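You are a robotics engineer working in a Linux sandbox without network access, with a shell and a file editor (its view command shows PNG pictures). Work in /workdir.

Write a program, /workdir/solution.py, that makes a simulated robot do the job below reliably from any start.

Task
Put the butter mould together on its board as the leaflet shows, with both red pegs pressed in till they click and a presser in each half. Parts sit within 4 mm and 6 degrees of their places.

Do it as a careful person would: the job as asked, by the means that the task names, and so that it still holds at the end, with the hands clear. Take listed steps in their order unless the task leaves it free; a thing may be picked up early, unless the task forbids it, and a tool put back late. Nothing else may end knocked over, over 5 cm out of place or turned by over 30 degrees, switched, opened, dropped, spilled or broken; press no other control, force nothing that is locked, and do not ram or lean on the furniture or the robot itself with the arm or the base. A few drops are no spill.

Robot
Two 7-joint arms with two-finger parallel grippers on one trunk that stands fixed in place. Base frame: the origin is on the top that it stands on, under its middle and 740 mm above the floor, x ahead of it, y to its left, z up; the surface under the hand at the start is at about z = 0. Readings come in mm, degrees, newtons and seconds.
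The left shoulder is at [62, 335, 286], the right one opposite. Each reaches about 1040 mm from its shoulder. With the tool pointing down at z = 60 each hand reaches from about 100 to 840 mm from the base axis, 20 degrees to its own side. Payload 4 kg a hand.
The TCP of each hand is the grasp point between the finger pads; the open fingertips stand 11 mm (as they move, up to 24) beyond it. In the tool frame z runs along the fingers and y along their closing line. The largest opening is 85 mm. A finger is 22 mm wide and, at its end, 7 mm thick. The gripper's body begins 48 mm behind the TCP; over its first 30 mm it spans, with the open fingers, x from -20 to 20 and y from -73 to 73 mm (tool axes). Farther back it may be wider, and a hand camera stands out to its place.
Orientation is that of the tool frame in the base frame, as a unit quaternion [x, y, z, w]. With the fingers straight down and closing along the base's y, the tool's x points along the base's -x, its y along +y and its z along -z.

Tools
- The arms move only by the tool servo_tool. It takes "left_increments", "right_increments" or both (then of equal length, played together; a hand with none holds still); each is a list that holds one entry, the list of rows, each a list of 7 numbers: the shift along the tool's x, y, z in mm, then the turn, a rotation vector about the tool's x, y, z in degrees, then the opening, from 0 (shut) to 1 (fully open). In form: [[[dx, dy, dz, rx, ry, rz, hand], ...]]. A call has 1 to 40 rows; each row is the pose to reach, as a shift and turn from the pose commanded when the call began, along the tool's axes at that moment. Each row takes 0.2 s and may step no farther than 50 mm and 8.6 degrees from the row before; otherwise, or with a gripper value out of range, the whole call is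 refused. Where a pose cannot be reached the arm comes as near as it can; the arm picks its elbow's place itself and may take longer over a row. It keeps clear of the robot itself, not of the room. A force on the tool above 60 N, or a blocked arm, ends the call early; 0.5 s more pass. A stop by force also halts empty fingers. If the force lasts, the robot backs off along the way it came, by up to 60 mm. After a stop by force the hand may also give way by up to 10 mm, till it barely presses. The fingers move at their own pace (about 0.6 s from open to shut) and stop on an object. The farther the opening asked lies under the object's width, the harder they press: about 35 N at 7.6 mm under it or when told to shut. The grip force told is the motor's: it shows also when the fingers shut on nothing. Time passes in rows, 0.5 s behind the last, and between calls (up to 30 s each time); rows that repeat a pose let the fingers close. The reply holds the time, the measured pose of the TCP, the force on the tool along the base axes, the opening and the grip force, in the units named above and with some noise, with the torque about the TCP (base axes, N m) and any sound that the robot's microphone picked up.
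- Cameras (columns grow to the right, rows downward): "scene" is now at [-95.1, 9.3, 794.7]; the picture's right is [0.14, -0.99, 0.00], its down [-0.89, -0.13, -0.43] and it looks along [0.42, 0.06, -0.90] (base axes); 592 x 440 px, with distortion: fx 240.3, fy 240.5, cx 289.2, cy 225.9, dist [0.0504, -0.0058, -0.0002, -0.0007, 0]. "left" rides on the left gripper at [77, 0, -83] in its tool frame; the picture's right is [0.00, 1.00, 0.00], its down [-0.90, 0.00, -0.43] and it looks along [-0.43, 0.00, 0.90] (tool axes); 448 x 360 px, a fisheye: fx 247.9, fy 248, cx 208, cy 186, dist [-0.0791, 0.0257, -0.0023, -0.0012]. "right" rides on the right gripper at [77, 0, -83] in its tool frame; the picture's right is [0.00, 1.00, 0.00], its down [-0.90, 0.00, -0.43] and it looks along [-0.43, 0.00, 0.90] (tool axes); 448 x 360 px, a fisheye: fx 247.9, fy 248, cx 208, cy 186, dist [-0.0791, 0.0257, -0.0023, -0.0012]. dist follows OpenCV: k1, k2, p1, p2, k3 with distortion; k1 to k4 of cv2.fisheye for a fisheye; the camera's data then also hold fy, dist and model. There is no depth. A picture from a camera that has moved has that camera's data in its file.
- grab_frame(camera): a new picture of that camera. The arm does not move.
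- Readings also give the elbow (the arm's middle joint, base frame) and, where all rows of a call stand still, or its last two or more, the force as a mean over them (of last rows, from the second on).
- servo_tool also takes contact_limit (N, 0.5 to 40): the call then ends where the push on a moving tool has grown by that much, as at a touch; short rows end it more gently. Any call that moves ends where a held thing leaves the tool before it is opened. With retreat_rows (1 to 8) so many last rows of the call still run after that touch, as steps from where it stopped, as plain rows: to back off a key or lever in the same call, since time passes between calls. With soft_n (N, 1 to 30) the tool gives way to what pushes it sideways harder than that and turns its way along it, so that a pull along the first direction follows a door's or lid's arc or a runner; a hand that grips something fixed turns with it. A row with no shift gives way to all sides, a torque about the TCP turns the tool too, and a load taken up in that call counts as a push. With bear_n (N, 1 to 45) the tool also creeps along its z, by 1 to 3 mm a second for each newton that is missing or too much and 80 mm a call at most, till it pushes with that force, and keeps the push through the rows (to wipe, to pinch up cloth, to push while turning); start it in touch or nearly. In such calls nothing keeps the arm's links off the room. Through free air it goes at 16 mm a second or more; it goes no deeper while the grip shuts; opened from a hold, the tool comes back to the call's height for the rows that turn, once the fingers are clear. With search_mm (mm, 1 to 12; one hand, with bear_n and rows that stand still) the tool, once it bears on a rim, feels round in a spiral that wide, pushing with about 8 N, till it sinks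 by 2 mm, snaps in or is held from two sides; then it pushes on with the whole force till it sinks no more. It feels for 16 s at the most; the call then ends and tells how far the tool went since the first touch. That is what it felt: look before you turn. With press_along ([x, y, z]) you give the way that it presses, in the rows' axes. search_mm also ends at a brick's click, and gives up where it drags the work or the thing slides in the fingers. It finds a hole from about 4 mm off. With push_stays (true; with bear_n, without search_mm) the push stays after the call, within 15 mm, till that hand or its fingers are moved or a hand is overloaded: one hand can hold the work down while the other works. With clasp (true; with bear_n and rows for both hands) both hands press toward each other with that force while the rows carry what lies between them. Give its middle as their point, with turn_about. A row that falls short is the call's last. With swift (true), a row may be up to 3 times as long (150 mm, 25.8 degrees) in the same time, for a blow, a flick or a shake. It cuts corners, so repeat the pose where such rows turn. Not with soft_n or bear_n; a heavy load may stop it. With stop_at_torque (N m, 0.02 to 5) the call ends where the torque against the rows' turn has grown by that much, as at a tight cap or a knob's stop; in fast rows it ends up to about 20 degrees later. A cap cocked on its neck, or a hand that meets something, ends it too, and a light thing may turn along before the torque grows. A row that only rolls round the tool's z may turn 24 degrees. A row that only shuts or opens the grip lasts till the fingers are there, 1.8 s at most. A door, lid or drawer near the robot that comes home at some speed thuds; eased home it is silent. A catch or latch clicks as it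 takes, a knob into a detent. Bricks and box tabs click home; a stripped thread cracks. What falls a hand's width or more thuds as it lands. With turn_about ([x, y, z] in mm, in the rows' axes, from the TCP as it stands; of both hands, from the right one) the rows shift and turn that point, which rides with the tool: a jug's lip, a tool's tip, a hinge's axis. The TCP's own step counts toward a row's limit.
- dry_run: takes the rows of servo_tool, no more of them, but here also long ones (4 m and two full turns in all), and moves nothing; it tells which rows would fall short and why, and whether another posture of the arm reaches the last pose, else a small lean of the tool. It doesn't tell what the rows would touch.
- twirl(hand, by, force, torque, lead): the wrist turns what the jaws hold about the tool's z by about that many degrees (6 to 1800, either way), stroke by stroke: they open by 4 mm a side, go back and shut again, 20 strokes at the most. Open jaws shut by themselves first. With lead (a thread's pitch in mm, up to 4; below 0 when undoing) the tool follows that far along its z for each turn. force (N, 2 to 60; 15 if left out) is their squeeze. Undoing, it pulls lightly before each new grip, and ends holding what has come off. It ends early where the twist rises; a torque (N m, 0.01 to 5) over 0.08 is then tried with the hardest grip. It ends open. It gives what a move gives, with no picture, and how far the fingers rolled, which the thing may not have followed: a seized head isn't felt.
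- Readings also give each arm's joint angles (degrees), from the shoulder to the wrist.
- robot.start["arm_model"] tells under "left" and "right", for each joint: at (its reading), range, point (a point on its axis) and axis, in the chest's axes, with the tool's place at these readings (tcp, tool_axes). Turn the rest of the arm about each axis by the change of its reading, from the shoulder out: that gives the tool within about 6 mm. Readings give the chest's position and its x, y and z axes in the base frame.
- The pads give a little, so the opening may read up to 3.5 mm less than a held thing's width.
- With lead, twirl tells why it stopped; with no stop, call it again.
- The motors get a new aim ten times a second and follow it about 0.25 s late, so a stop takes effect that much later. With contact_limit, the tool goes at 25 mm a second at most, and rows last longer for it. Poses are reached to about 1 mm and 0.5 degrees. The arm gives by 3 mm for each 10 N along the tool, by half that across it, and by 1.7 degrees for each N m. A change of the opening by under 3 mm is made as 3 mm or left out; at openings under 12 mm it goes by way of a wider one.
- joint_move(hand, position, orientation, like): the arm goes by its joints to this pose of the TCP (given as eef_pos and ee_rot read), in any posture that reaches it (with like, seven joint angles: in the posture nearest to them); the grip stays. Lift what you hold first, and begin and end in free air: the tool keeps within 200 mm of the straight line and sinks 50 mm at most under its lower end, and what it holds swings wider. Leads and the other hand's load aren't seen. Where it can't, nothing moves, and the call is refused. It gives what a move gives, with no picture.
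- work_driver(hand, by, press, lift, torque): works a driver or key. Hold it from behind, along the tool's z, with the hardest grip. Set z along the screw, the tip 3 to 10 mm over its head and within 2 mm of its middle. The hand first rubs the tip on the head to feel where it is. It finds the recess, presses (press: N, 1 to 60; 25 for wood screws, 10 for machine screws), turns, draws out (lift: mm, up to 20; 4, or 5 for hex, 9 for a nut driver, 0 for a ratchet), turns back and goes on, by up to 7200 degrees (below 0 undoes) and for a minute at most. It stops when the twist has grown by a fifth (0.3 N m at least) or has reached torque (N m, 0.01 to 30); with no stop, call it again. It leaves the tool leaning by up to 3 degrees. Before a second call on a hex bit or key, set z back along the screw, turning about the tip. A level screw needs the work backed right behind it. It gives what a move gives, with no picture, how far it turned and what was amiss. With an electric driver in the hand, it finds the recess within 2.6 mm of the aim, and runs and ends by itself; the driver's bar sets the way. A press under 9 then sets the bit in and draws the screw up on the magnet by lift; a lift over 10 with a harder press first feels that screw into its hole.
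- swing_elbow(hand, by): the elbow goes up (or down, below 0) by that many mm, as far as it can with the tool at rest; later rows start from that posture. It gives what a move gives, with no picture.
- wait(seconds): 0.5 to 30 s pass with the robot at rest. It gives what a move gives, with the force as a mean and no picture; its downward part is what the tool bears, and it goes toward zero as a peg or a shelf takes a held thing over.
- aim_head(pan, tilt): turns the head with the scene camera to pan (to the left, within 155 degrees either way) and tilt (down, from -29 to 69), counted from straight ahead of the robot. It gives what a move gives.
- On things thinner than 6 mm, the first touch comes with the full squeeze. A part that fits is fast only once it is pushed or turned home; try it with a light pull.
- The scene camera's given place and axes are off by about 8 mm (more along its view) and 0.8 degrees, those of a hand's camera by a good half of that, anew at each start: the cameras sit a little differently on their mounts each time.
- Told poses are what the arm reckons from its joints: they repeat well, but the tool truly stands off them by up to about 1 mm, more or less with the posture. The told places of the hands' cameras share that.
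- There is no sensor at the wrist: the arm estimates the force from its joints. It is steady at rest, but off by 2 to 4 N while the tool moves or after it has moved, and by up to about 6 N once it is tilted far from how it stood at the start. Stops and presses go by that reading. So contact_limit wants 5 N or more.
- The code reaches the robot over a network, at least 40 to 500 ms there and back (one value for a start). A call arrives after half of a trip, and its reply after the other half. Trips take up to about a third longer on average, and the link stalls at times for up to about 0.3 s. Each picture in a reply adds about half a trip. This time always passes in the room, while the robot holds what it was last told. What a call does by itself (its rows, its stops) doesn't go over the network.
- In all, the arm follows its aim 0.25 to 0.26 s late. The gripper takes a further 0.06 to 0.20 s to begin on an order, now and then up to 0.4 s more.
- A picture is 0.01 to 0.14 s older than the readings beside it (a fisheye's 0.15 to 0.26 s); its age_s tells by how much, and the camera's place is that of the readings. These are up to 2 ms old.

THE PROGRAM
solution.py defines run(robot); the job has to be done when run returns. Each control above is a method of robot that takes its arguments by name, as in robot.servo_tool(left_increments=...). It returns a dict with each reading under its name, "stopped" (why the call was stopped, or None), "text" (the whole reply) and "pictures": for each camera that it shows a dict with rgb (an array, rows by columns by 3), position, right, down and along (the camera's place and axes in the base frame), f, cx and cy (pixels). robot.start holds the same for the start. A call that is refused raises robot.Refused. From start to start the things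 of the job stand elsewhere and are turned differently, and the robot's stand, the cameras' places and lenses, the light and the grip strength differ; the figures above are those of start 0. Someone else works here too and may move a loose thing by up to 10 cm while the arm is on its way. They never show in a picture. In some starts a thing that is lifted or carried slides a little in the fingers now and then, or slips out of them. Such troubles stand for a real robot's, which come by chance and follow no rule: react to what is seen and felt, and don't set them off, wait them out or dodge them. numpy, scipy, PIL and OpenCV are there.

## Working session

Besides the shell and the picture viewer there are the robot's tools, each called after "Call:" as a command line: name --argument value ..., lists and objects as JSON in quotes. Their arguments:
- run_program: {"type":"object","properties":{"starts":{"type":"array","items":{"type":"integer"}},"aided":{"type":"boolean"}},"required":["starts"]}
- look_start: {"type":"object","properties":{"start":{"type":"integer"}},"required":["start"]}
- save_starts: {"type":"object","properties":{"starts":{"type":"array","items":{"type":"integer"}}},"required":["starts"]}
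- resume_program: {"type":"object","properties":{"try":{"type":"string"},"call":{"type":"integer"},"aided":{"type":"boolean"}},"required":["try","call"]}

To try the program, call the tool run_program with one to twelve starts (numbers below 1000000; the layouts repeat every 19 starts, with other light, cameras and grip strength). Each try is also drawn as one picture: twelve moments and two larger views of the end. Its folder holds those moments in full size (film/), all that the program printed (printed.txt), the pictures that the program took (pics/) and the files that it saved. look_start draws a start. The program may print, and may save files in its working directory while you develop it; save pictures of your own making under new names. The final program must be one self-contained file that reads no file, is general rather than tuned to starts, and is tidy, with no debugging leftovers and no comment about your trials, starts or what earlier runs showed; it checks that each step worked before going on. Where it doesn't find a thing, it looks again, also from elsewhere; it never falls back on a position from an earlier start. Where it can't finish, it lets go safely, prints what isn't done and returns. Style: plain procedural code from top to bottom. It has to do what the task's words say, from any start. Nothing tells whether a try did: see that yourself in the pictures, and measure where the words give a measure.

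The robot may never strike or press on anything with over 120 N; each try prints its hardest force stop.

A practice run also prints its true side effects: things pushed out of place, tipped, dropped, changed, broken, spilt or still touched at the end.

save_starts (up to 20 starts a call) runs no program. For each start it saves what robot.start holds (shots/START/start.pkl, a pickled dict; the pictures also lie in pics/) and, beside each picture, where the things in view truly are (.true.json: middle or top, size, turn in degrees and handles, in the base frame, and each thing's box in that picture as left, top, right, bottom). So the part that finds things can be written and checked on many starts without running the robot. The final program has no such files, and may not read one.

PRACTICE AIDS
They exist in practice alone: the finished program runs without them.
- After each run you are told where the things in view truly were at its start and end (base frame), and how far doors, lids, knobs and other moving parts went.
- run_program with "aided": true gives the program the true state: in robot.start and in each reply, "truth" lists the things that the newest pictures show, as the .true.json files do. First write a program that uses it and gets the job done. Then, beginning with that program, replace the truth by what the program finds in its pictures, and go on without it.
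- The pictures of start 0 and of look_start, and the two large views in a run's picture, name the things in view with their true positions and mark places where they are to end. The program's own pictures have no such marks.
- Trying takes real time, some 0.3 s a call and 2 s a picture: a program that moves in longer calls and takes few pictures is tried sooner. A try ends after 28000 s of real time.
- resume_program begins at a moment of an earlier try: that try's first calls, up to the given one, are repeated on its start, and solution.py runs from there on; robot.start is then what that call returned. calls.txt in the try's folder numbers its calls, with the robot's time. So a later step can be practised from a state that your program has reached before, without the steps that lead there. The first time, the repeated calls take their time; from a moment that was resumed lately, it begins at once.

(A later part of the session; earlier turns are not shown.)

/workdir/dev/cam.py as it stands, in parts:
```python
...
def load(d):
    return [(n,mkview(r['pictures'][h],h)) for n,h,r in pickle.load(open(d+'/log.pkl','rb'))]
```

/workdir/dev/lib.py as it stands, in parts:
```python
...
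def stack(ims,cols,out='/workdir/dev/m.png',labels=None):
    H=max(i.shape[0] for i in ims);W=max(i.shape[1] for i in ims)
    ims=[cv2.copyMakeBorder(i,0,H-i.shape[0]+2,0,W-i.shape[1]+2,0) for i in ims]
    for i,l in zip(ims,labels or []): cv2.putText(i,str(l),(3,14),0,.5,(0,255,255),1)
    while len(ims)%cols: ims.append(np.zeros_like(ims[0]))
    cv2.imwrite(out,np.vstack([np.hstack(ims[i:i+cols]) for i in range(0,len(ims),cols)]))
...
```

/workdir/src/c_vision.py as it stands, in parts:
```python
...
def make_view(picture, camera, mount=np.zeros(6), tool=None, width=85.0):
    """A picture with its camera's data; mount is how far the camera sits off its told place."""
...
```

```bash
cd /workdir && cat src/e_arms.py src/f_motion.py
```

```text
# ---------------------------------------------------------------- kinematics

def arm_at_zero(start, hand):
    """The arm's joint points, axes and tool pose in the base frame with all joints at zero."""
    chest, model = pose(start["chest position"], np.array(start["chest axes"], float).T), start["arm_model"][hand]
    points, axes = apply(chest, model["point"]), unit(np.array(model["axis"], float) @ chest[:3, :3].T)
    tool = chest @ pose(model["tcp"], Rotation.from_matrix(np.array(model["tool_axes"], float).T).as_matrix())
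    for j in range(7):
        back = pose(points[j]) @ turn(axes[j], -model["at"][j]) @ pose(-points[j])
        points[j + 1:], axes[j + 1:], tool = apply(back, points[j + 1:]), axes[j + 1:] @ back[:3, :3].T, back @ tool
    return dict(points=np.vstack([points, tool[:3, 3]]), axes=axes, rotation=tool[:3, :3],
                limits=np.array(model["range"], float), shoulder=np.r_[points[0, :2], points[1, 2]])


def forward(arm, joints):
    """For rows of joint angles: the joints' points with the TCP, their axes, and the tool's poses."""
    joints = np.radians(np.atleast_2d(joints))
    R = np.tile(np.eye(3), (len(joints), 1, 1))
    points, axes = np.tile(arm["points"], (len(joints), 1, 1)), np.empty((len(joints), 7, 3))
    for j in range(7):
        axes[:, j] = R @ arm["axes"][j]
        R = R @ Rotation.from_rotvec(joints[:, j, None] * arm["axes"][j]).as_matrix()
        points[:, j + 1] = points[:, j] + R @ (arm["points"][j + 1] - arm["points"][j])
    tools = np.tile(np.eye(4), (len(joints), 1, 1))
    tools[:, :3, :3], tools[:, :3, 3] = R @ arm["rotation"], points[:, 7]
    return points, axes, tools


def joint_room(arm, joints):
    return np.minimum(joints - arm["limits"][:, 0], arm["limits"][:, 1] - joints).min(-1)


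def follow(arm, joints, T, rounds=5):
    """The joint angles nearest to these that put the tool at T, and whether they do."""
    joints = np.array(np.atleast_2d(joints), float)
    for k in range(rounds + 1):
        points, axes, tools = forward(arm, joints)
        spin = Rotation.from_matrix(T[:3, :3] @ tools[:, :3, :3].transpose(0, 2, 1)).as_rotvec()
        miss = np.hstack([T[:3, 3] - points[:, 7], 200 * spin])
        if k < rounds:
            J = np.concatenate([np.cross(axes, points[:, 7:] - points[:, :7]), 200 * axes], 2)
            step = J @ np.linalg.solve(J.transpose(0, 2, 1) @ J + 25 * np.eye(6), miss[..., None])
            joints += np.degrees(np.clip(step[..., 0], -0.3, 0.3))
    return joints, np.linalg.norm(miss, axis=1) < 1


def postures(arm, T):
    """Joint angles with the elbow up that put the tool at T, with their costs."""
    heights = arm["points"][:, 2]
    upper, fore = heights[3] - heights[1], heights[5] - heights[3]
    to_wrist = T[:3, 3] - T[:3, 2] * (heights[7] - heights[5]) - arm["shoulder"]
    span, way = np.linalg.norm(to_wrist), unit(to_wrist)
    bend = (span ** 2 - upper ** 2 - fore ** 2) / (2 * upper * fore)
    if not -0.83 < bend < 0.97:
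        return np.zeros((0, 7)), np.zeros(0)
    swivel, up = np.radians([0, -12, 12, -25, 25, -40, 40])[:, None], unit(Z - way * way[2])
    along = (span ** 2 + upper ** 2 - fore ** 2) / (2 * span)
    elbow = way * along + np.sqrt(upper ** 2 - along ** 2) * (np.cos(swivel) * up + np.sin(swivel) * np.cross(way, up))
    hinge = unit(np.cross(elbow, to_wrist))
    links = [np.stack([np.cross(hinge, z), hinge, z], 2) for z in (unit(elbow), unit(to_wrist - elbow))]
    shoulder, wrist = euler_zyz(links[0]), euler_zyz(links[1].transpose(0, 2, 1) @ T[:3, :3] @ arm["rotation"].T)
    backward = np.abs(shoulder[:, 2]) > 90
    shoulder[backward] = shoulder[backward] * (1, -1, 1) + (180, 0, 180)
    joints = np.column_stack([shoulder, np.full(len(wrist), np.degrees(np.arccos(bend))), wrist])
    joints, reached = follow(arm, joints * np.sign(arm["axes"].sum(1)), T, 3)
    joints = (joints + 180) % 360 - 180
    room = joint_room(arm, joints)
    cost = 0.3 * np.degrees(np.abs(swivel[:, 0])) + 0.05 * np.abs(joints[:, 4]) + 2 * np.maximum(12 - room, 0)
    keep = reached & (room > 3) & (np.abs(joints[:, 4]) < 100)
    return joints[keep], cost[keep]


def euler_zyz(R):
    """Turns about z, y and z that make up each rotation."""
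    first, last = np.arctan2(R[:, 1, 2], R[:, 0, 2]), np.arctan2(R[:, 2, 1], -R[:, 2, 0])
    return np.degrees(np.column_stack([first, np.arccos(np.clip(R[:, 2, 2], -1, 1)), last]))


# ---------------------------------------------------------------- clearance
# The moving parts of the robot are balls (x, y, z, radius); what they must miss are posed boxes.

def hand_balls(width):
    tip, y = finger_reach(width), width / 2
    finger = [(x, y + 3.5, tip - 3.5, 3.6) for x in (-7.5, 0, 7.5)]
    finger += [(x, y + 6.5, tip - back, 6.8) for x in (-4.5, 4.5) for back in (13, 22, 31, 40)]
    finger += [(x, y + out, tip - back, 9) for x in (-6, 6) for out, back in ((8, 50), (24, 52))]
    finger += [(x, out, z, 13) for x in (-7, 7) for out, z in ((40 + 0.55 * y, tip - 72), (55 + 0.2 * y, tip - 92))]
    body = [(0, 0, -68, 22), (0, 18, -70, 22), (0, -18, -70, 22), (-44, 0, -96, 20), (-44, 0, -112, 20),
            (82, 0, -100, 25), (55, 0, -115, 15), (55, 28, -155, 31), (55, -28, -155, 31),
            (0, 0, -115, 42), (0, 0, -160, 42), (0, 0, -205, 42), (0, 0, -250, 45), (0, 0, -300, 52)]
    return np.array(finger + [(x, -y, z, r) for x, y, z, r in finger] + body, float)


def part_balls(kind, T):
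    """Small balls that outline a part at a pose."""
    points = SHAPES[kind]["points"]
    points = points[::len(points) // 70 + 1]
    return np.column_stack([apply(T, points), np.full(len(points), 2.0)])


def posed_balls(balls, tools):
    """Balls that ride with the tool, at each of its poses: (pose, ball, 4)."""
    tools = np.reshape(tools, (-1, 4, 4))
    centres = np.einsum("nij,mj->nmi", tools[:, :3, :3], balls[:, :3]) + tools[:, None, :3, 3]
    return np.concatenate([centres, np.broadcast_to(balls[:, 3:], centres.shape[:2] + (1,))], 2)


def link_balls(points):
    """Balls along the upper arm and the forearm, from rows of joint points."""
    shares = np.linspace(0.2, 1, 5)[:, None]
    centres = np.concatenate([points[:, None, a] + shares * (points[:, None, b] - points[:, None, a])
                              for a, b in ((1, 3), (3, 5))], 1)
    return np.concatenate([centres, np.full(centres.shape[:2] + (1,), 52.0)], 2)


def box_clearance(balls, boxes):
    """For each row of balls the least distance to the boxes (pose, low, high); below 0 inside one."""
    least = np.full(len(balls), 300.0)
    for T, low, high in boxes:
        beyond = np.abs(apply(inv(T), balls[..., :3]) - (np.add(low, high)) / 2) - np.subtract(high, low) / 2
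        distance = np.linalg.norm(np.maximum(beyond, 0), axis=-1) + np.minimum(beyond.max(-1), 0)
        least = np.minimum(least, (distance - balls[..., 3]).min(1))
    return least


def ball_clearance(balls, others):
    apart = np.linalg.norm(balls[:, :, None, :3] - others[:, :3], axis=-1)
    return (apart - balls[:, :, None, 3] - others[:, 3]).min((1, 2))


def boxes_of(form, T):
    return [(T, low, high) for low, high in form["hulls"]]


def column_balls(arm):
    x, y, z = arm["shoulder"]
    return np.array([(x, y, h, 49) for h in range(15, 230, 30)] + [(x, y, z, 66)], float)


MAST = np.array([(0, 0, 20, 50), (-45, 0, 80, 30), (0, 0, 80, 30), (45, 0, 80, 30), (-95, 0, 795, 80)]
                + [(-0.176 * z, 0, z, 30) for z in range(110, 800, 35)], float)


def arm_balls(job, hand, joints):
    points, _, tools = forward(job["arms"][hand], joints)
    return np.concatenate([link_balls(points), posed_balls(hand_balls(85.0), tools)], 1)


def tool_clearance(job, tools, balls, skip=()):
    """How far the balls that ride with the tool stay from everything but the arms' moving links."""
    balls = posed_balls(balls, tools)
    things = [box for thing in job["things"] if not any(thing is t for t in skip) and thing["pose"] is not None
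              for box in boxes_of(SHAPES[thing["kind"]], thing["pose"])]
    fixed = np.vstack([MAST] + [column_balls(arm) for arm in job["arms"].values()])
    return np.min([(balls[..., 2] - balls[..., 3]).min(1), box_clearance(balls, things),
                   box_clearance(balls, job["room"]) - 8, ball_clearance(balls, fixed) - 10], axis=0)


def link_clearance(job, hand, joints):
    balls = link_balls(forward(job["arms"][hand], joints)[0])
    fixed = np.vstack([MAST, column_balls(job["arms"][other(hand)])])
    return np.minimum(box_clearance(balls, job["room"]) - 8, ball_clearance(balls, fixed) - 10)


def other(hand):
    return HANDS[hand == "left"]


def shifted(T, shift):
    return pose(shift) @ T


def spaced(keys):
    """Joint angles from key to key in steps of a few degrees."""
    path = [keys[0]]
    for a, b in zip(keys, keys[1:]):
        count = int((np.abs(b - a) / (2.5, 2.5, 2.5, 3, 5, 4, 6)).max()) + 1
        path += list(np.linspace(a, b, count + 1)[1:])


def route(job, hand, start, goal, balls, skip=(), partner=None):
    """A clear path of joint angles: direct, else by way of higher and folded postures. None without one."""
    arm = job["arms"][hand]
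    ends = forward(arm, [start, goal])[2]
    for height, radius in ((0, 900), (40, 900), (120, 560), (150, 400), (170, 270), (330, 200)):
        keys = [start]
        for joints, T in zip((start, goal), ends):
            out = (T[:3, 3] - arm["shoulder"]) * (1, 1, 0)
            inward = unit(out) * min(radius - np.linalg.norm(out), 0)
            rise = max(height + ends[:, 2, 3].max() * (radius > 600) + 190 * (radius < 600) - T[2, 3], 0) * (height > 0)
            keys.append(follow(arm, joints, shifted(T, inward + rise * Z), 8)[0][0])
        path = spaced(keys + [goal])
        points, _, tools = forward(arm, path)
        riding = posed_balls(balls, tools)
        lowest = (riding[..., 2] - riding[..., 3]).min(1)
        if joint_room(arm, path[1:]).min() < min(2, joint_room(arm, start)) or lowest.min() < min(
                SAFE_HEIGHT, lowest[0], lowest[-1]) - 8:
            continue
        clear = np.minimum(tool_clearance(job, tools, balls, skip), link_clearance(job, hand, path))
        if partner is not None:
            clear = np.minimum(clear, ball_clearance(np.concatenate([riding, link_balls(points)], 1), partner) - 10)
        if clear.min() > min(10, clear[0] - 1, max(clear[-1] - 1, 0)):
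            return path
    return None


# ---------------------------------------------------------------- moving

DOWN = pose(rotation=np.diag([-1.0, 1.0, -1.0]))
CAMERA = pose((77, 0, -83), Rotation.from_matrix(np.column_stack([Y, (-0.902, 0, -0.4316), (-0.4316, 0, 0.902)])).as_matrix())


def note(job, reply):
    """Keeps the readings of a reply."""
    for hand in HANDS:
        if hand + "_eef_pos" in reply:
            job["tool"][hand] = pose(reply[hand + "_eef_pos"], Rotation.from_quat(reply[hand + "_ee_rot"]).as_matrix())
            job["joints"][hand] = np.array(reply[hand + "_joint angles"], float)
            job["width"][hand] = float(reply[hand + "_width"])
            job["force"][hand] = np.array(reply[hand + "_ft_force"], float)
    job["clicks"] += "click" in reply["text"]
    return reply


def rows_through(start, poses, step):
    """The poses of the rows that lead through these poses, none farther than step from the last."""
    rows, last = [], start
    for k, T in enumerate(poses):
        if k + 1 < len(poses) and max(np.divide(gap(last, poses[k + 1]), (step, 7.5))) < 1:
            continue
        six = twist(inv(last) @ T)
        count = int(max(np.divide(gap(last, T), (step, 7.5)))) + 1
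        rows += [last @ untwist(six * (j + 1) / count) for j in range(count)]
        last = T
    return rows


def increments(job, hand, rows):
    start = inv(job["aim"][hand])
    return {hand + "_increments": [[[*map(float, twist(start @ T)), float(job["opening"][hand] / OPEN)] for T in rows]]}


def glide(job, hand, poses, opening=None, step=40.0, rest=1, **options):
    """Moves the tool through the poses. Gives why it was stopped, or None; unguarded, a stop is a fault."""
    if opening is not None:
        job["opening"][hand] = float(np.clip(opening, 0, OPEN))
    rows = rows_through(job["aim"][hand], poses, step)
    rows += rows[-1:] * rest
    while rows:
        count = next((k for k, T in enumerate(rows[:40]) if gap(job["aim"][hand], T)[1] > 150), 40)
        reply = note(job, job["robot"].servo_tool(**increments(job, hand, rows[:count]), **options))
        aim, rows = rows[:count][-1], rows[count:]
        off = twist(inv(aim) @ job["tool"][hand])
        astray = reply["stopped"] or np.linalg.norm(off[:3]) > 5 or np.linalg.norm(off[3:]) > 3
        job["aim"][hand] = aim @ untwist(off * (1.0 if astray else 0.0 if options else 0.35))
        if astray and not options:
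            raise RuntimeError(f"the {hand} arm didn't get there ({reply['stopped'] or 'it fell short'})")
        if astray:
            return reply["stopped"] or "it fell short"
    return None


def set_opening(job, hand, opening):
    glide(job, hand, [job["aim"][hand]], opening, rest=2)


def reachable(job, hand, poses):
    """Asks the robot whether the tool can pass through these poses from where it is."""
    rows = poses[::-1][::len(poses) // 30 + 1][::-1]
    return "short" not in job["robot"].dry_run(**increments(job, hand, rows))["text"]


def move_by_joints(job, hand, joints, T):
    reply = note(job, job["robot"].joint_move(
        hand=hand, position=T[:3, 3].tolist(), orientation=Rotation.from_matrix(T[:3, :3]).as_quat().tolist(),
        like=joints.tolist()))
    job["aim"][hand] = job["tool"][hand]
    if reply["stopped"]:
        raise RuntimeError(f"the {hand} arm was stopped ({reply['stopped']})")


def riding_balls(job, hand):
    """The hand's balls, with those of what it holds."""
    balls, held = hand_balls(job["width"][hand]), job["held"][hand]
    return np.vstack([balls, part_balls(held["kind"], held["in_hand"])]) if held else balls


def travel(job, hand, T, goal, opening=None, may_park=True):
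    """Takes the tool to T in the posture goal along a clear path, with the other arm out of its way."""
    start, balls = job["joints"][hand], riding_balls(job, hand)
    partner = lambda: arm_balls(job, other(hand), job["joints"][other(hand)])[0]
    path = route(job, hand, start, goal, balls, partner=partner())
    if path is None and may_park:
        path = route(job, hand, start, goal, balls)
        if path is not None:
            make_way(job, other(hand), path)
            path = route(job, hand, start, goal, balls, partner=partner())
    if path is None:
        raise RuntimeError(f"no clear way for the {hand} arm")
    tools = list(forward(job["arms"][hand], path)[2][1:-1]) + [T]
    if reachable(job, hand, tools):
        glide(job, hand, tools, opening, step=32.0 if job["held"][hand] else 45.0)
        if np.abs(job["joints"][hand] - goal)[[3, 4, 5, 6]].max() > 12:
            move_by_joints(job, hand, goal, T)
        return
    for k in np.linspace(0, len(tools), len(tools) // 10 + 2)[1:].astype(int):
        move_by_joints(job, hand, path[k], tools[k - 1])
    glide(job, hand, [T], opening)


def station(job, hand, bearing, radius, height, roll):
    """A tool pose about the arm's shoulder, fingers down; bearing counts outward from straight ahead."""
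    x, y, _ = job["arms"][hand]["shoulder"]
    return flat(x, y, height, bearing * np.sign(y)) @ flat(radius, 0, 0, 180 + roll) @ DOWN


def best_posture(job, hand, T, balls):
    """The best clear posture with the tool at T, or None."""
    if tool_clearance(job, T, balls)[0] < 10:
        return None
    joints, cost = postures(job["arms"][hand], T)
    if len(joints):
        cost = np.where(link_clearance(job, hand, joints) > 10, cost, np.inf)
    return joints[cost.argmin()] if np.isfinite(cost).any() else None


def make_way(job, hand, path):
    """Folds this arm away if it is near the joint path that the other arm is going to take."""
    swept = arm_balls(job, other(hand), path[::-1][::len(path) // 12 + 1])
    swept[:, 10:, 3] += 45.0 * bool(job["held"][other(hand)])
    room = lambda joints: min(ball_clearance(swept, arm_balls(job, hand, joints)[0]).min(), 110)
    now, balls, options = job["joints"][hand], riding_balls(job, hand), []
    if room(now) > 60:
        return
    for bearing in range(-150, 151, 25):
        for roll in (-90, 0, 90):
            T = station(job, hand, bearing, 240, 300, roll)
            joints = best_posture(job, hand, T, balls)
            if joints is not None and room(joints) > room(now):
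                options.append((np.abs(joints - now)[[0, 6]] @ (0.1, 0.03) - room(joints), T, joints))
    partner = arm_balls(job, other(hand), job["joints"][other(hand)])[0]
    for _, T, joints in sorted(options, key=lambda option: option[0]):
        if route(job, hand, now, joints, balls, partner=partner) is not None:
            return travel(job, hand, T, joints, may_park=False)


def look(job, camera):
    return view_of(job, camera, job["robot"].grab_frame(camera=camera)["pictures"][camera])


def view_of(job, camera, picture):
    return make_view(picture, camera, job["mount"][camera], job["tool"].get(camera), job["width"].get(camera))


def new_job(robot):
    job = dict(robot=robot, arms={hand: arm_at_zero(robot.start, hand) for hand in HANDS}, tool={}, joints={},
               width={}, force={}, clicks=0, things=[], room=[], opening=dict.fromkeys(HANDS, OPEN),
               held=dict.fromkeys(HANDS), mount={camera: np.zeros(6) for camera in HANDS + ("scene",)})
    note(job, robot.start)
    job["aim"] = dict(job["tool"])
    return job
```

```bash
cd /workdir && cat dev/lib.py dev/dbg.py dev/collect.py dev/cal0.py dev/mont.py dev/t1.py
```

```text
import glob,pickle,json,sys,time
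for _f in sorted(glob.glob('/workdir/src/[a-y]_*.py')): exec(compile(open(_f).read(),_f,'exec'))
np.set_printoptions(precision=2,suppress=True,linewidth=200)
CAMT=pose((77,0,-83),Rotation.from_matrix(np.column_stack([(0,1,0),(-.902,0,-.4316),(-.4316,0,.902)])).as_matrix())
def draw(view,items,others=[],sc=2,crop=None,grip=False,gain=1.0):
    im=cv2.resize(view['rgb'][:,:,::-1],None,fx=sc,fy=sc,interpolation=cv2.INTER_CUBIC)
    if gain!=1: im=(255*(im/255)**(1/gain)).astype(np.uint8)
    allp=[]
    if grip:
        uv=np.stack(np.meshgrid(np.arange(448),np.arange(360)),-1).reshape(-1,2).astype(float)
        f,T=view['hiders'][0]; m=np.isfinite(ray_entries(f,T,view['T'][:3,3],rays_of(view,uv))).reshape(360,448)
        m=cv2.resize(m.astype(np.uint8),None,fx=sc,fy=sc,interpolation=cv2.INTER_NEAREST); im[cv2.morphologyEx(m,cv2.MORPH_GRADIENT,np.ones((2,2)))>0]=(255,0,255)
    for k,(pieces,T) in enumerate(items):
        oth=others+[(f,TT@P) for j,(pc,TT) in enumerate(items) if j!=k for f,P in pc]
        e=visible_edges(view,pieces,T,oth)
        if len(e['points'])<1: continue
        off,cl=nearest_edges(view,e,1)
        for p,o,c,cr in zip(e['pixels'],off,cl,e['crowded']):
            col=(255,200,0) if cr else (0,255,0) if abs(o)<1.2 and c>.3 else (0,0,255)
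            q=((p+.5)*sc-.5); cv2.circle(im,(int(round(q[0]*16)),int(round(q[1]*16))),12,col,-1,cv2.LINE_AA,4)
        allp.append(e['pixels'])
    if crop and allp:
        a=np.vstack(allp); c=((a.min(0)+a.max(0))/2*sc).astype(int); im=cv2.copyMakeBorder(im,crop,crop,crop,crop,0)[c[1]+crop//2:c[1]+crop//2+crop,c[0]+crop//2:c[0]+crop//2+crop]
    return im
def stack(ims,cols,out='/workdir/dev/m.png',labels=None):
    H=max(i.shape[0] for i in ims);W=max(i.shape[1] for i in ims)
    ims=[cv2.copyMakeBorder(i,0,H-i.shape[0]+2,0,W-i.shape[1]+2,0) for i in ims]
    for i,l in zip(ims,labels or []): cv2.putText(i,str(l),(3,14),0,.5,(0,255,255),1)
    while len(ims)%cols: ims.append(np.zeros_like(ims[0]))
    cv2.imwrite(out,np.vstack([np.hstack(ims[i:i+cols]) for i in range(0,len(ims),cols)]))
def one(k): return [(SHAPES[k],np.eye(4))]


# ---- development hooks
import pickle, time, traceback
_LOG = []
_look = look
def look(job, camera):
    reply = job["robot"].grab_frame(camera=camera)
    picture = reply["pictures"][camera]
    _LOG.append(dict(camera=camera, picture=picture, tool=job["tool"].get(camera), width=job["width"].get(camera),
                     mount=job["mount"][camera].copy(), joints=dict(job["joints"]), truth=reply.get("truth"),
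                     things=[{k: (v.copy() if hasattr(v, "copy") else v) for k, v in t.items() if k in ("kind", "pose", "in_hand", "place", "placed")} for t in job["things"]],
                     stack=[f.name for f in traceback.extract_stack()][-4:-1]))
    with open("log.pkl", "ab") as f:
        pickle.dump(_LOG[-1], f)
    print(f"   [pic {len(_LOG) - 1} {camera} {'/'.join(_LOG[-1]['stack'])}]")
    return view_of(job, camera, picture)
def run(robot):
    job = new_job(robot)
    tr = {t["name"]: t for t in robot.start["truth"]}
    L = flat(*tr["leaflet"]["centre"][:2], 0, tr["leaflet"]["yaw"])
    wy = -140 if tr["leaflet"]["yaw"] < -120 else -90
    job["room"] = [(L @ pose((0, -95, 3)) @ turn(X, -27), (-210, 0, 0), (210, 150, 297)),
                   (flat(*tr["leaflet"]["centre"][:2], 0, wy), (-3000, 110, -500), (3000, 900, 2000))]
    look(job, "scene")
    for hand in HANDS:
        for bearings in ((-35, -45, -25, -55), (35, 20, 50, 5, -10, -80)):
            for b in bearings:
                Ts = [station(job, hand, b, 330, 280, roll) for roll in ((-90, 90) if bearings[0] < 0 else (135, -45))]
                qs = [best_posture(job, hand, T, hand_balls(85)) for T in Ts]
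                if any(q is None for q in qs): continue
                pairs = sorted(zip(Ts, qs), key=lambda p: abs(p[1][6] - job["joints"][hand][6]))
                try:
                    for T, q in pairs:
                        travel(job, hand, T, q)
                        print(hand, b, q.round(), job["joints"][hand], gap(T, job["tool"][hand]))
                        look(job, hand)
                    break
                except (RuntimeError, robot.Refused) as e:
                    print(hand, b, e)
    look(job, "scene")
import sys; sys.path.insert(0,'dev')
from cam import *
L=load('runs/004_start0')
def tablemask(v):
    rgb=cv2.GaussianBlur(v['rgb'].astype(np.float32),(0,0),1.5)+1
    a=np.log(rgb[...,0]/rgb[...,2]); b=rgb.mean(2)
    ref=np.median(a[b>60])
    m=(np.abs(a-0.38)<0.17)&(b>55); m[225:]=0
    return cv2.erode(m.astype(np.uint8),np.ones((5,5)))
def matches(a,b):
    ca=onplane(a,[[208,130]])[0]; cb=onplane(b,[[208,130]])[0]
    if np.linalg.norm(ca-cb)>260: return None
    c=(ca+cb)/2; N=500; res=1.0; out=[]
    I=[];M=[];U=[]
    for v in (a,b):
        g=np.log(v['rgb'].astype(np.float32).mean(2)+5)
        o,uv=ortho(v,c,(1,0,0),(0,1,0),N,N,res,g); m=cv2.remap(tablemask(v),uv[...,0],uv[...,1],cv2.INTER_NEAREST)
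        m&=(np.hypot(uv[...,0]-208,uv[...,1]-186)<225)
        I.append(cv2.GaussianBlur(o,(0,0),1.2)-cv2.GaussianBlur(o,(0,0),5));M.append(m)
    r=20;s=12
    for y in range(40,N-40,20):
        for x in range(40,N-40,20):
            if M[0][y-r:y+r+1,x-r:x+r+1].mean()<.97 or M[1][y-r:y+r+1,x-r:x+r+1].mean()<.97: continue
            cc=cv2.matchTemplate(I[1][y-r-s:y+r+s+1,x-r-s:x+r+s+1],I[0][y-r:y+r+1,x-r:x+r+1],cv2.TM_CCOEFF_NORMED)
            _,mx,_,(i,j)=cv2.minMaxLoc(cc)
            if mx<.6 or min(i,j)<1 or max(i,j)>2*s-1: continue
            n=cc[j-1:j+2,i-1:i+2]; g=np.array([n[1,2]-n[1,0],n[2,1]-n[0,1]])/2
            hxy=(n[2,2]+n[0,0]-n[0,2]-n[2,0])/4; H=np.array([[n[1,2]+n[1,0]-2*mx,hxy],[hxy,n[2,1]+n[0,1]-2*mx]])
            if np.linalg.eigvalsh(-H)[0]<0.004: continue
            d=np.array([i-s,j-s])-np.linalg.solve(H,g)
            P=c+np.array([x-(N-1)/2,y-(N-1)/2,0])*res
            out.append([*project(a,P),*project(b,P+[*(d*res),0]),mx])
    return np.array(out) if len(out)>4 else None
fixes={}
for h in ('right','left'):
    V=[v for n,v in L if v['hand']==h and n!='post']
    MM=[]
    for i in range(len(V)):
        for j in range(i+1,len(V)):
            m=matches(V[i],V[j])
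            if m is not None: MM.append((i,j,m))
    print(h,len(MM),sum(len(m[2]) for m in MM))
    def res(x):
        for v in V: setfix(v,x[:6])
        return np.concatenate([(onplane(V[i],m[:,:2],x[6])-onplane(V[j],m[:,2:4],x[6]))[:,:2].ravel() for i,j,m in MM]+[[x[6]*W]])
    for W in (0.01,1000):
        s=least_squares(res,np.zeros(7),loss='cauchy',f_scale=.7,diff_step=None,x_scale=[1,1,1,.3,.3,.3,1])
        print(s.x,np.median(np.abs(s.fun)),np.median(np.abs(res(np.zeros(7)))))
    fixes[h]=s.x[:6]
    res(s.x)
    print([ (i,j,np.round(np.median((onplane(V[i],m[:,:2])-onplane(V[j],m[:,2:4]))[:,:2],0),1).tolist()) for i,j,m in MM[:30]])
pickle.dump(fixes,open('dev/fix0.pkl','wb'))
import sys,cv2,numpy as np
# mont.py out cols scale rot files...
out,cols,sc,rot=sys.argv[1],int(sys.argv[2]),float(sys.argv[3]),int(sys.argv[4])
ims=[]
for f in sys.argv[5:]:
    im=cv2.imread(f)
    if rot: im=im[::-1,::-1].copy()
    im=cv2.resize(im,None,fx=sc,fy=sc,interpolation=cv2.INTER_CUBIC if sc>=1 else cv2.INTER_AREA)
    cv2.putText(im,f.split('/')[-1][:-4],(3,14),0,0.5,(0,255,255),1)
    ims.append(im)
H=max(i.shape[0] for i in ims);W=max(i.shape[1] for i in ims)
ims=[cv2.copyMakeBorder(i,0,H-i.shape[0],0,W-i.shape[1],0) for i in ims]
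while len(ims)%cols: ims.append(np.zeros_like(ims[0]))
cv2.imwrite(out,np.vstack([np.hstack(ims[i:i+cols]) for i in range(0,len(ims),cols)]))
exec(open('/workdir/dev/lib.py').read())
FX=pickle.load(open('dev/fix0.pkl','rb'))
V=[]
for n,h,r in pickle.load(open('runs/004_start0/log.pkl','rb')):
    p=r['pictures'][h]; v=make_view(p,h,FX.get(h,np.zeros(6)))
    if h!='scene': v=make_view(p,h,FX[h],v['told']@inv(CAMT),85)
    V.append(v)
TH=dict(board=('board',flat(184,118,0,82),range(9)),plate=('plate',flat(357,173,0,123),range(28,33)),s1=('side',flat(429,-217,8,-98),range(12,19)),s2=('side',flat(481,-224,8,-98),range(12,19)),
 div=('divider',flat(378,-209,8,-98),range(12,19)),rack=('rack',flat(429,-217,0,-98),range(12,19)),end=('end',flat(354,314,0,-107),range(33,38)),pr=('presser',flat(460,-399,0,17),range(23,28)),
 p1=('peg',flat(285,-345,6,0),range(19,23)),p2=('peg',flat(235,-348,6,0),range(19,23)),block=('block',flat(260,-347,0,-87),range(19,23)))
if __name__=='__main__':
  RES={}
  for n,(k,T,ix) in TH.items():
    oth=[(SHAPES[k2],T2) for m,(k2,T2,_) in TH.items() if m!=n]
    t=time.time(); A,q,am=fit_pose(one(k),T,[V[i] for i in ix],oth,np.array([20,20,5,2,2,20.])); RES[n]=(k,A)
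    print(n,twist(inv(T)@A),round(q,2),round(am),round(time.time()-t,2))
    for i in ix:
        B,q,am=fit_pose(one(k),A,[V[i]],oth,np.array([20,20,.01,.01,.01,20.]))
        print('     ',i,twist(inv(A)@B)[[0,1,5]],round(q,2),round(am))
  it=[(one(k),T) for k,T in RES.values()]
  stack([draw(V[i],it,grip=True) for i in (1,15,22,26)],2)
```

```bash
cd /workdir && python3 - <<'E'
exec(open('dev/lib.py').read())
import os
for s in range(19):
    st=pickle.load(open(f'shots/{s}/start.pkl','rb'))
    fs=sorted(glob.glob(f'shots/{s}/pics/*.true.json'))
    names={}
    for f in fs:
        j=json.load(open(f))
        L=j if isinstance(j,list) else j.get('things',j)
        for t in L: names[(t['name'],tuple(t.get('centre',t.get('top'))))]=t
    print(s,st['head pan, tilt'],[(n,c,t.get('yaw')) for (n,c),t in names.items() if n in('leaflet','cream crock','butter crock')], len(names))
E
ls shots/0/pics; cat shots/0/pics/*scene*.true.json | head -c 1500
```

```text
0 [8.2, 64.7] [('cream crock', (620.0, -420.0, 59.0), -90.0), ('leaflet', (637.0, 24.0, 133.0), -89.0)] 15
1 [15.8, 65.0] [('leaflet', (584.0, -32.0, 133.0), -140.0)] 14
2 [-4.9, 66.6] [('leaflet', (600.0, 20.0, 133.0), -89.0), ('cream crock', (570.0, -420.0, 59.0), -90.0)] 15
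3 [-0.7, 63.4] [('leaflet', (581.0, 21.0, 133.0), -91.0), ('cream crock', (570.0, -470.0, 59.0), -90.0), ('butter crock', (570.0, 370.0, 59.0), -90.0)] 16
4 [-5.2, 63.7] [('leaflet', (571.0, -23.0, 133.0), -92.0), ('cream crock', (570.0, -470.0, 59.0), -90.0), ('butter crock', (570.0, 370.0, 59.0), -90.0)] 15
5 [-21.9, 63.8] [('leaflet', (635.0, -117.0, 133.0), -91.0), ('cream crock', (620.0, -620.0, 59.0), -90.0), ('butter crock', (620.0, 220.0, 59.0), -90.0)] 16
6 [-1.1, 59.8] [('leaflet', (581.0, -84.0, 133.0), -93.0), ('cream crock', (570.0, -420.0, 59.0), -90.0), ('butter crock', (570.0, 420.0, 59.0), -90.0)] 16
7 [-12.7, 67.9] [('cream crock', (570.0, -570.0, 59.0), -90.0), ('leaflet', (601.0, -166.0, 133.0), -92.0), ('butter crock', (570.0, 270.0, 59.0), -90.0)] 16
8 [-7.1, 63.2] [('leaflet', (624.0, -25.0, 133.0), -91.0), ('cream crock', (620.0, -520.0, 59.0), -90.0), ('butter crock', (620.0, 320.0, 59.0), -90.0)] 15
9 [3.2, 68.3] [('leaflet', (644.0, 118.0, 133.0), -89.0), ('butter crock', (620.0, 520.0, 59.0), -90.0), ('cream crock', (620.0, -320.0, 59.0), -90.0)] 16
10 [3.4, 63.7] [('leaflet', (579.0, 107.0, 133.0), -90.0), ('cream crock', (570.0, -320.0, 59.0), -90.0), ('butter crock', (570.0, 520.0, 59.0), -90.0)] 16
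11 [12.8, 63.4] [('leaflet', (602.0, 233.0, 133.0), -93.0), ('butter crock', (620.0, 520.0, 59.0), -90.0), ('cream crock', (620.0, -320.0, 59.0), -90.0)] 16
12 [-12.4, 63.7] [('cream crock', (620.0, -520.0, 59.0), -90.0), ('leaflet', (635.0, -98.0, 133.0), -86.0), ('butter crock', (620.0, 320.0, 59.0), -90.0)] 16
13 [-24.3, 68.8] [('cream crock', (520.0, -620.0, 59.0), -90.0), ('leaflet', (518.0, -175.0, 133.0), -87.0), ('butter crock', (520.0, 220.0, 59.0), -90.0)] 14
14 [-1.0, 63.3] [('cream crock', (520.0, -520.0, 59.0), -90.0), ('leaflet', (529.0, -100.0, 133.0), -90.0), ('butter crock', (520.0, 320.0, 59.0), -90.0)] 15
15 [20.3, 63.3] [('butter crock', (570.0, 570.0, 59.0), -90.0), ('cream crock', (570.0, -270.0, 59.0), -90.0), ('leaflet', (587.0, 266.0, 133.0), -89.0)] 14
16 [1.2, 62.0] [('cream crock', (620.0, -420.0, 59.0), -90.0), ('leaflet', (607.0, 80.0, 133.0), -102.0)] 15
17 [6.6, 66.6] [('leaflet', (584.0, 21.0, 133.0), -89.0), ('butter crock', (570.0, 470.0, 59.0), -90.0), ('cream crock', (570.0, -370.0, 59.0), -90.0)] 16
18 [-4.9, 65.6] [('leaflet', (535.0, -39.0, 133.0), -96.0), ('cream crock', (520.0, -420.0, 59.0), -90.0), ('butter crock', (520.0, 420.0, 59.0), -90.0)] 15
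000_left.json
000_left.png
000_left.true.json
000_right.json
000_right.png
000_right.true.json
000_scene.json
000_scene.png
000_scene.true.json
{"time_s": 0.0, "things": [{"name": "mould board", "centre": [184.0, 118.0, 14.0], "size": [240.0, 140.0, 27.0], "yaw": 82.0, "tilt": 0, "foot_top_z": [0.0, 27.0], "box": [227, 220, 307, 278]}, {"name": "carved plate", "centre": [357.0, 173.0, 8.0], "size": [125.0, 51.0, 15.0], "yaw": 123.0, "tilt": 0, "foot_top_z": [0.0, 15.0], "box": [244, 192, 281, 216]}, {"name": "long side board", "centre": [429.0, -217.0, 36.0], "size": [200.0, 12.0, 56.0], "yaw": -98.0, "tilt": 0, "foot_top_z": [8.0, 64.0], "box": [341, 184, 401, 208]}, {"name": "thick end board", "centre": [354.0, 314.0, 28.0], "size": [108.0, 22.0, 56.0], "yaw": -107.0, "tilt": 0, "foot_top_z": [0.0, 56.0], "box": [209, 184, 240, 208]}, {"name": "butter presser", "centre": [158.0, -141.0, 34.0], "size": [57.0, 50.0, 68.0], "yaw": 140.0, "tilt": 0, "foot_top_z": [0.0, 68.0], "box": [332, 255, 355, 278]}, {"name": "long side board", "centre": [481.0, -224.0, 36.0], "size": [200.0, 12.0, 56.0], "yaw": -98.0, "tilt": 0, "foot_top_z": [8.0, 64.0], "box": [344, 172, 403, 197]}, {"name": "thick end board", "centre": [175.0, 372.0, 28.0], "size": [108.0, 22.0, 56.0], "yaw": 98.0, "tilt": 0, "foot_top_z": [0.0, 56.0], "box": [179, 231, 213, 244]}, {"name": "butter presser", "centre": [460.0, -399.0, 34.0], "size": [57.0, 50.0, 68.0], "yaw": 17.0, "tilt": 0, "foot_top_z": [0.0, 68.0], "box": [407, 188, 428, 208]}, {"name": "thin divider", "centre": [378.0, -209.0, 28.0], "size": [108.0, 10.0, 41.0], "yaw": -98.0, "tilt": 0, "f
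```

```bash
cd /workdir && python3 dev/mont.py dev/m.png 3 1 0 $(for s in 0 1 2 3 4 5 6 7 8; do ls shots/$s/pics/*scene.png; done) && python3 dev/mont.py dev/m2.png 3 1 0 $(for s in 9 10 11 12 13 14 15 16 17 18; do ls shots/$s/pics/*scene.png; done)
```

```text
(no output)
```

View /workdir/dev/m.png

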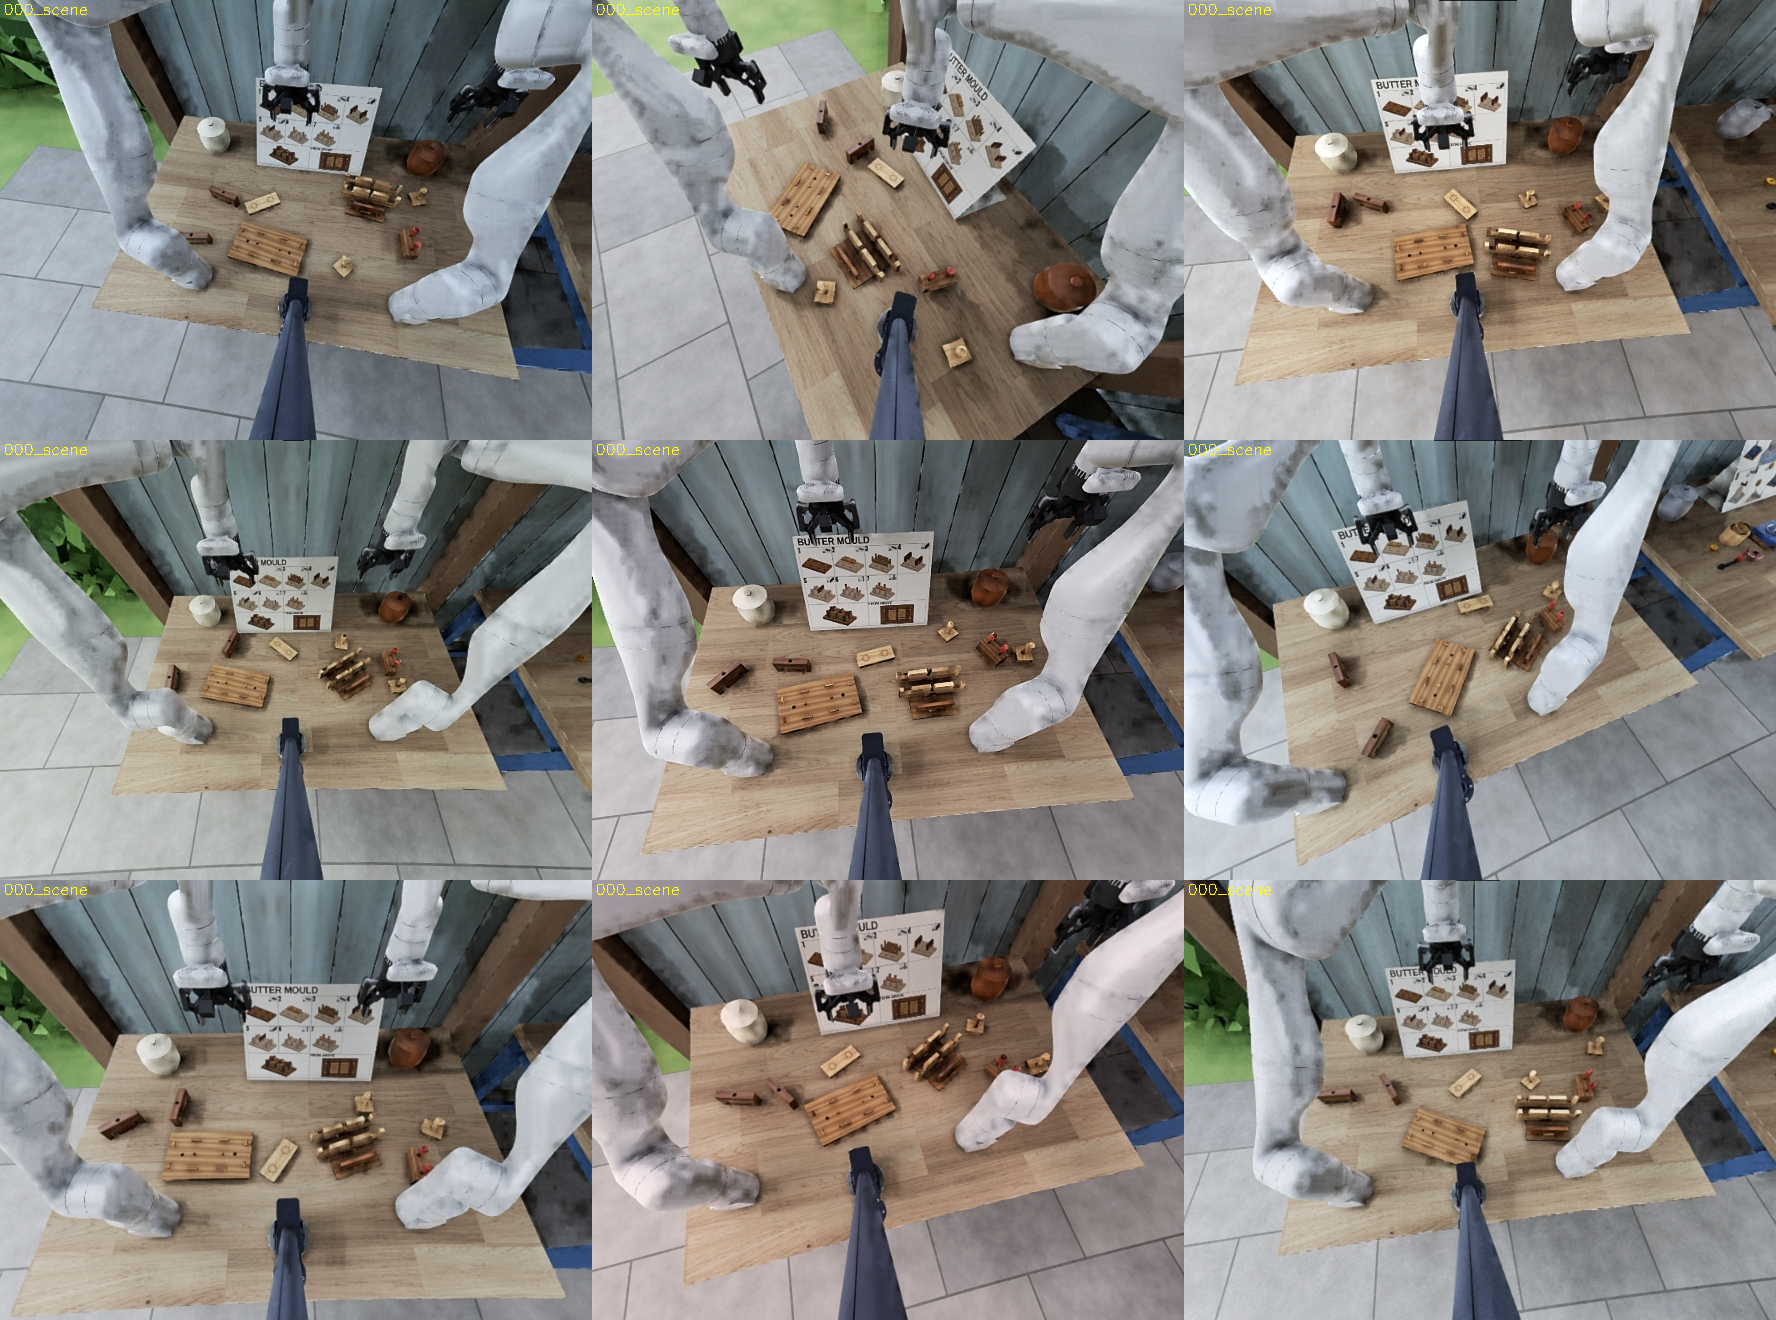

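View /workdir/dev/m2.png

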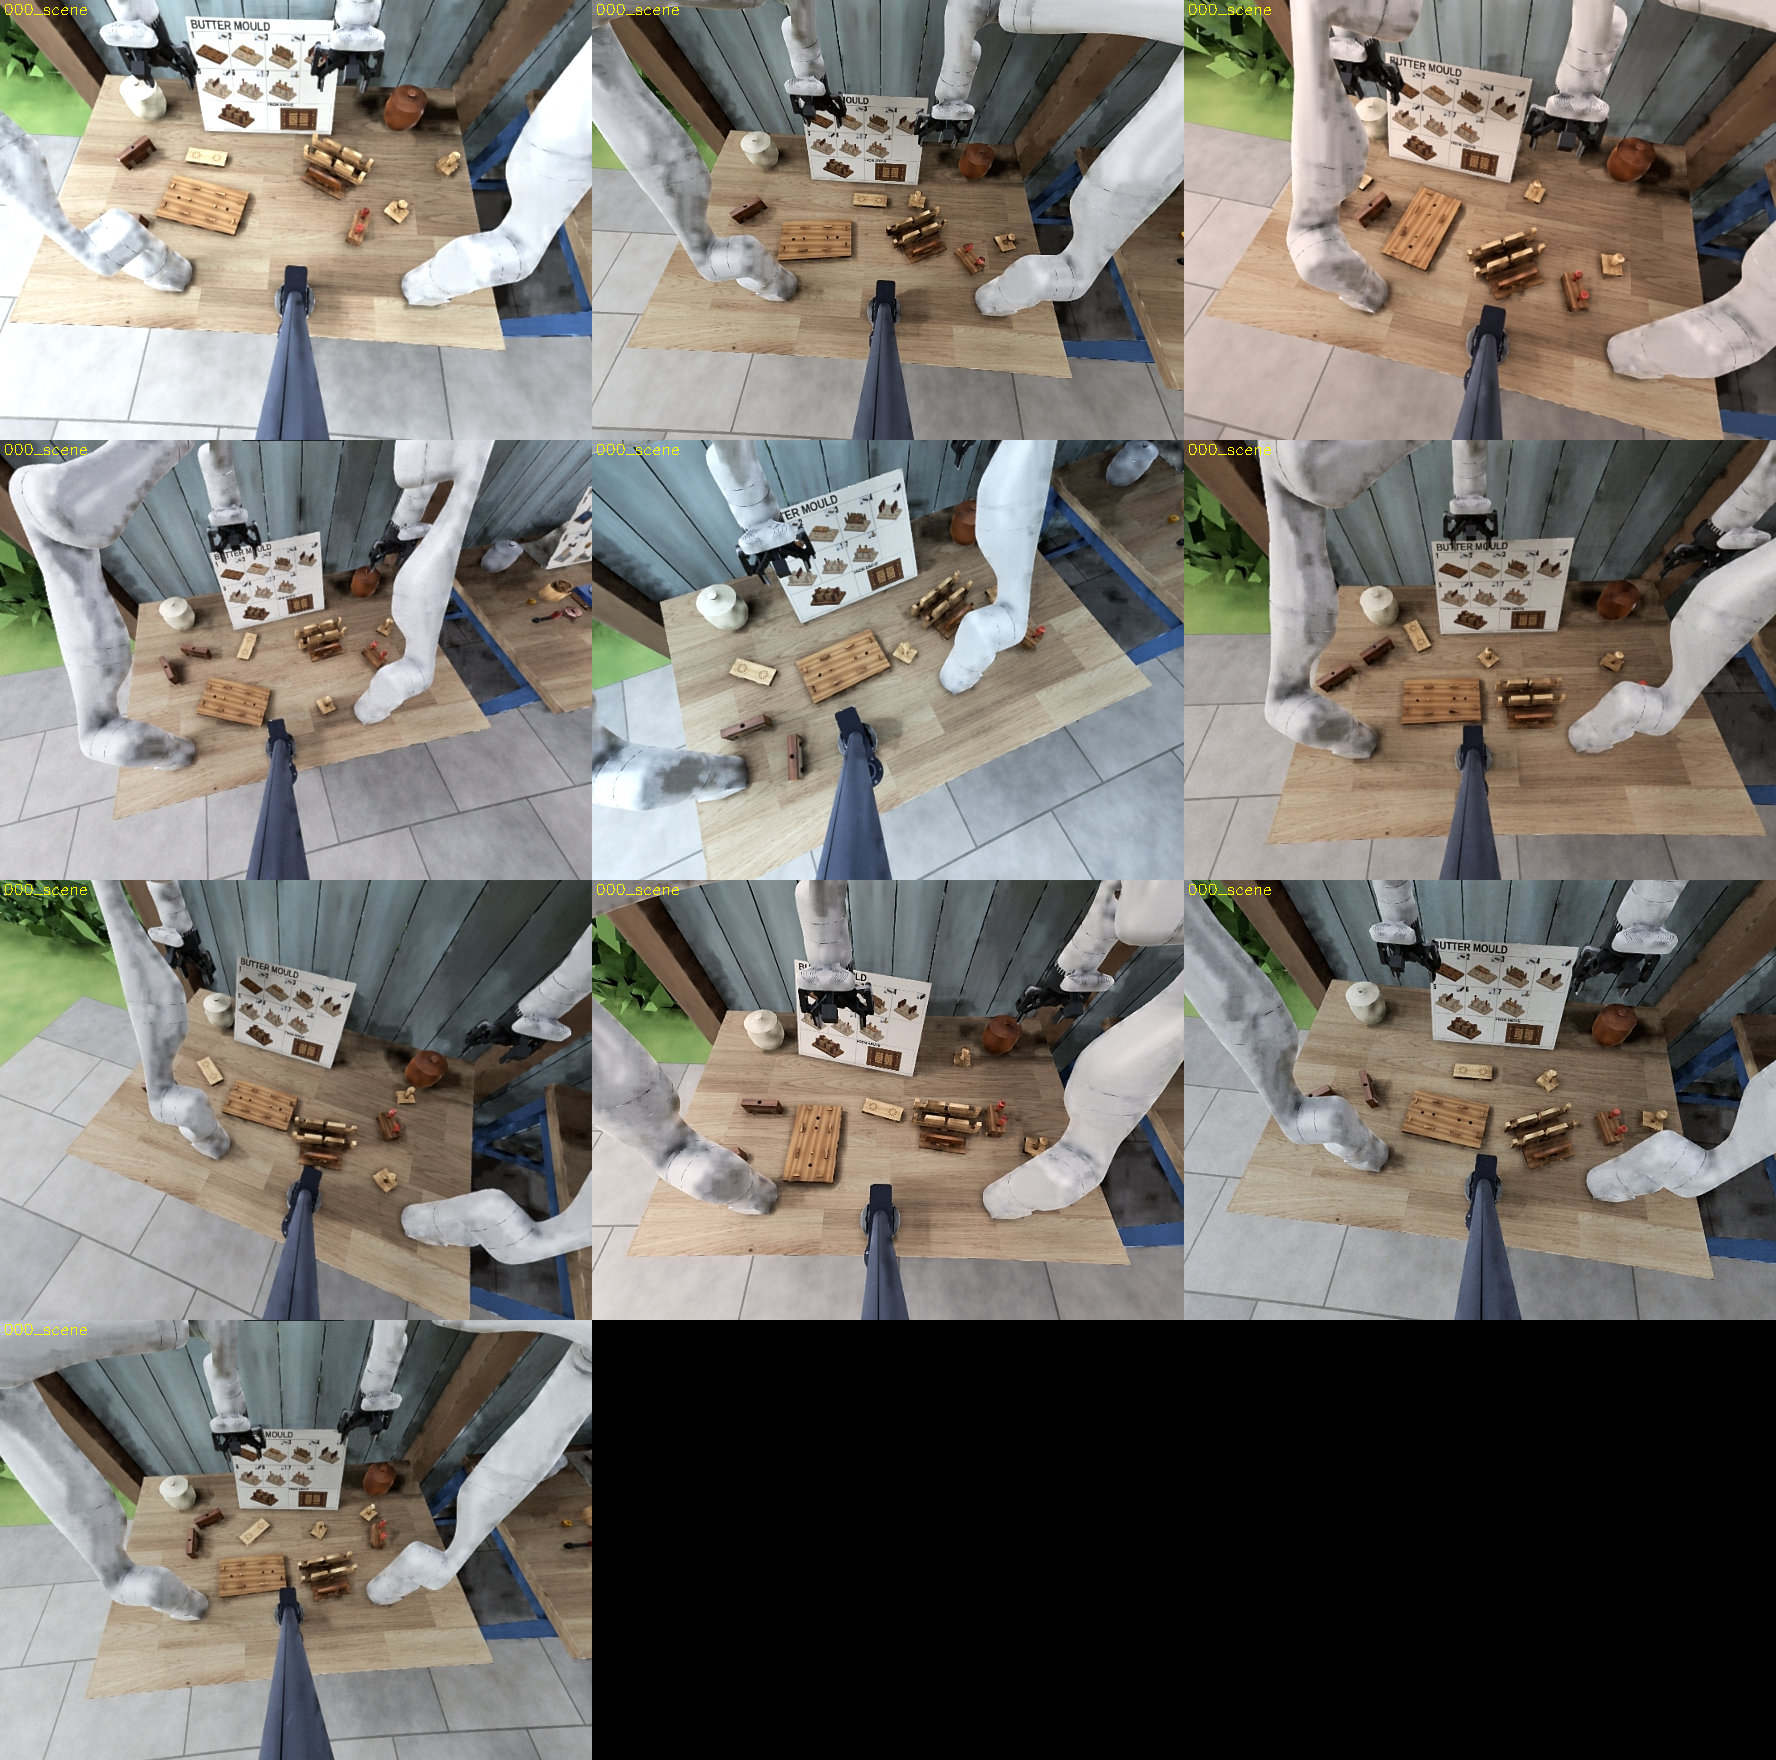

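```bash
cd /workdir && cat >> dev/lib.py <<'E'
def readlog(folder):
    out=[]
    with open(folder+'/log.pkl','rb') as f:
        while True:
            try: out.append(pickle.load(f))
            except EOFError: return out
def logview(e,mount=None): return make_view(e['picture'],e['camera'],e['mount'] if mount is None else mount,e['tool'],e['width'])
E
python3 - <<'E'
exec(open('dev/lib.py').read())
L=readlog('runs/006_start5')
stack([e['picture']['rgb'][:,:,::-1].copy() for e in L if e['camera']!='scene'],4,labels=[e['camera'] for e in L[1:]])
E
cat runs/006_start5/calls.txt | head -40
```

```text
1 0.1 s grab_frame
2 0.6 s dry_run
3 3.5 s servo_tool
4 3.8 s grab_frame
5 4.2 s dry_run
6 9.7 s servo_tool
7 11.9 s servo_tool
8 12.1 s grab_frame
9 12.5 s dry_run
10 19.5 s servo_tool
11 19.8 s grab_frame
12 20.1 s dry_run
13 25.9 s servo_tool
14 27.8 s servo_tool
15 28.1 s grab_frame
16 28.5 s dry_run
17 34.1 s servo_tool
18 34.3 s grab_frame
19 34.7 s dry_run
20 37.7 s joint_move
21 41.0 s joint_move
22 44.4 s joint_move
23 47.4 s joint_move
24 48.6 s servo_tool
25 48.8 s grab_frame
26 49.2 s dry_run
27 52.3 s servo_tool
28 52.6 s grab_frame
29 52.9 s dry_run
30 58.7 s servo_tool
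31 60.8 s servo_tool
32 61.1 s grab_frame
33 61.5 s grab_frame
```

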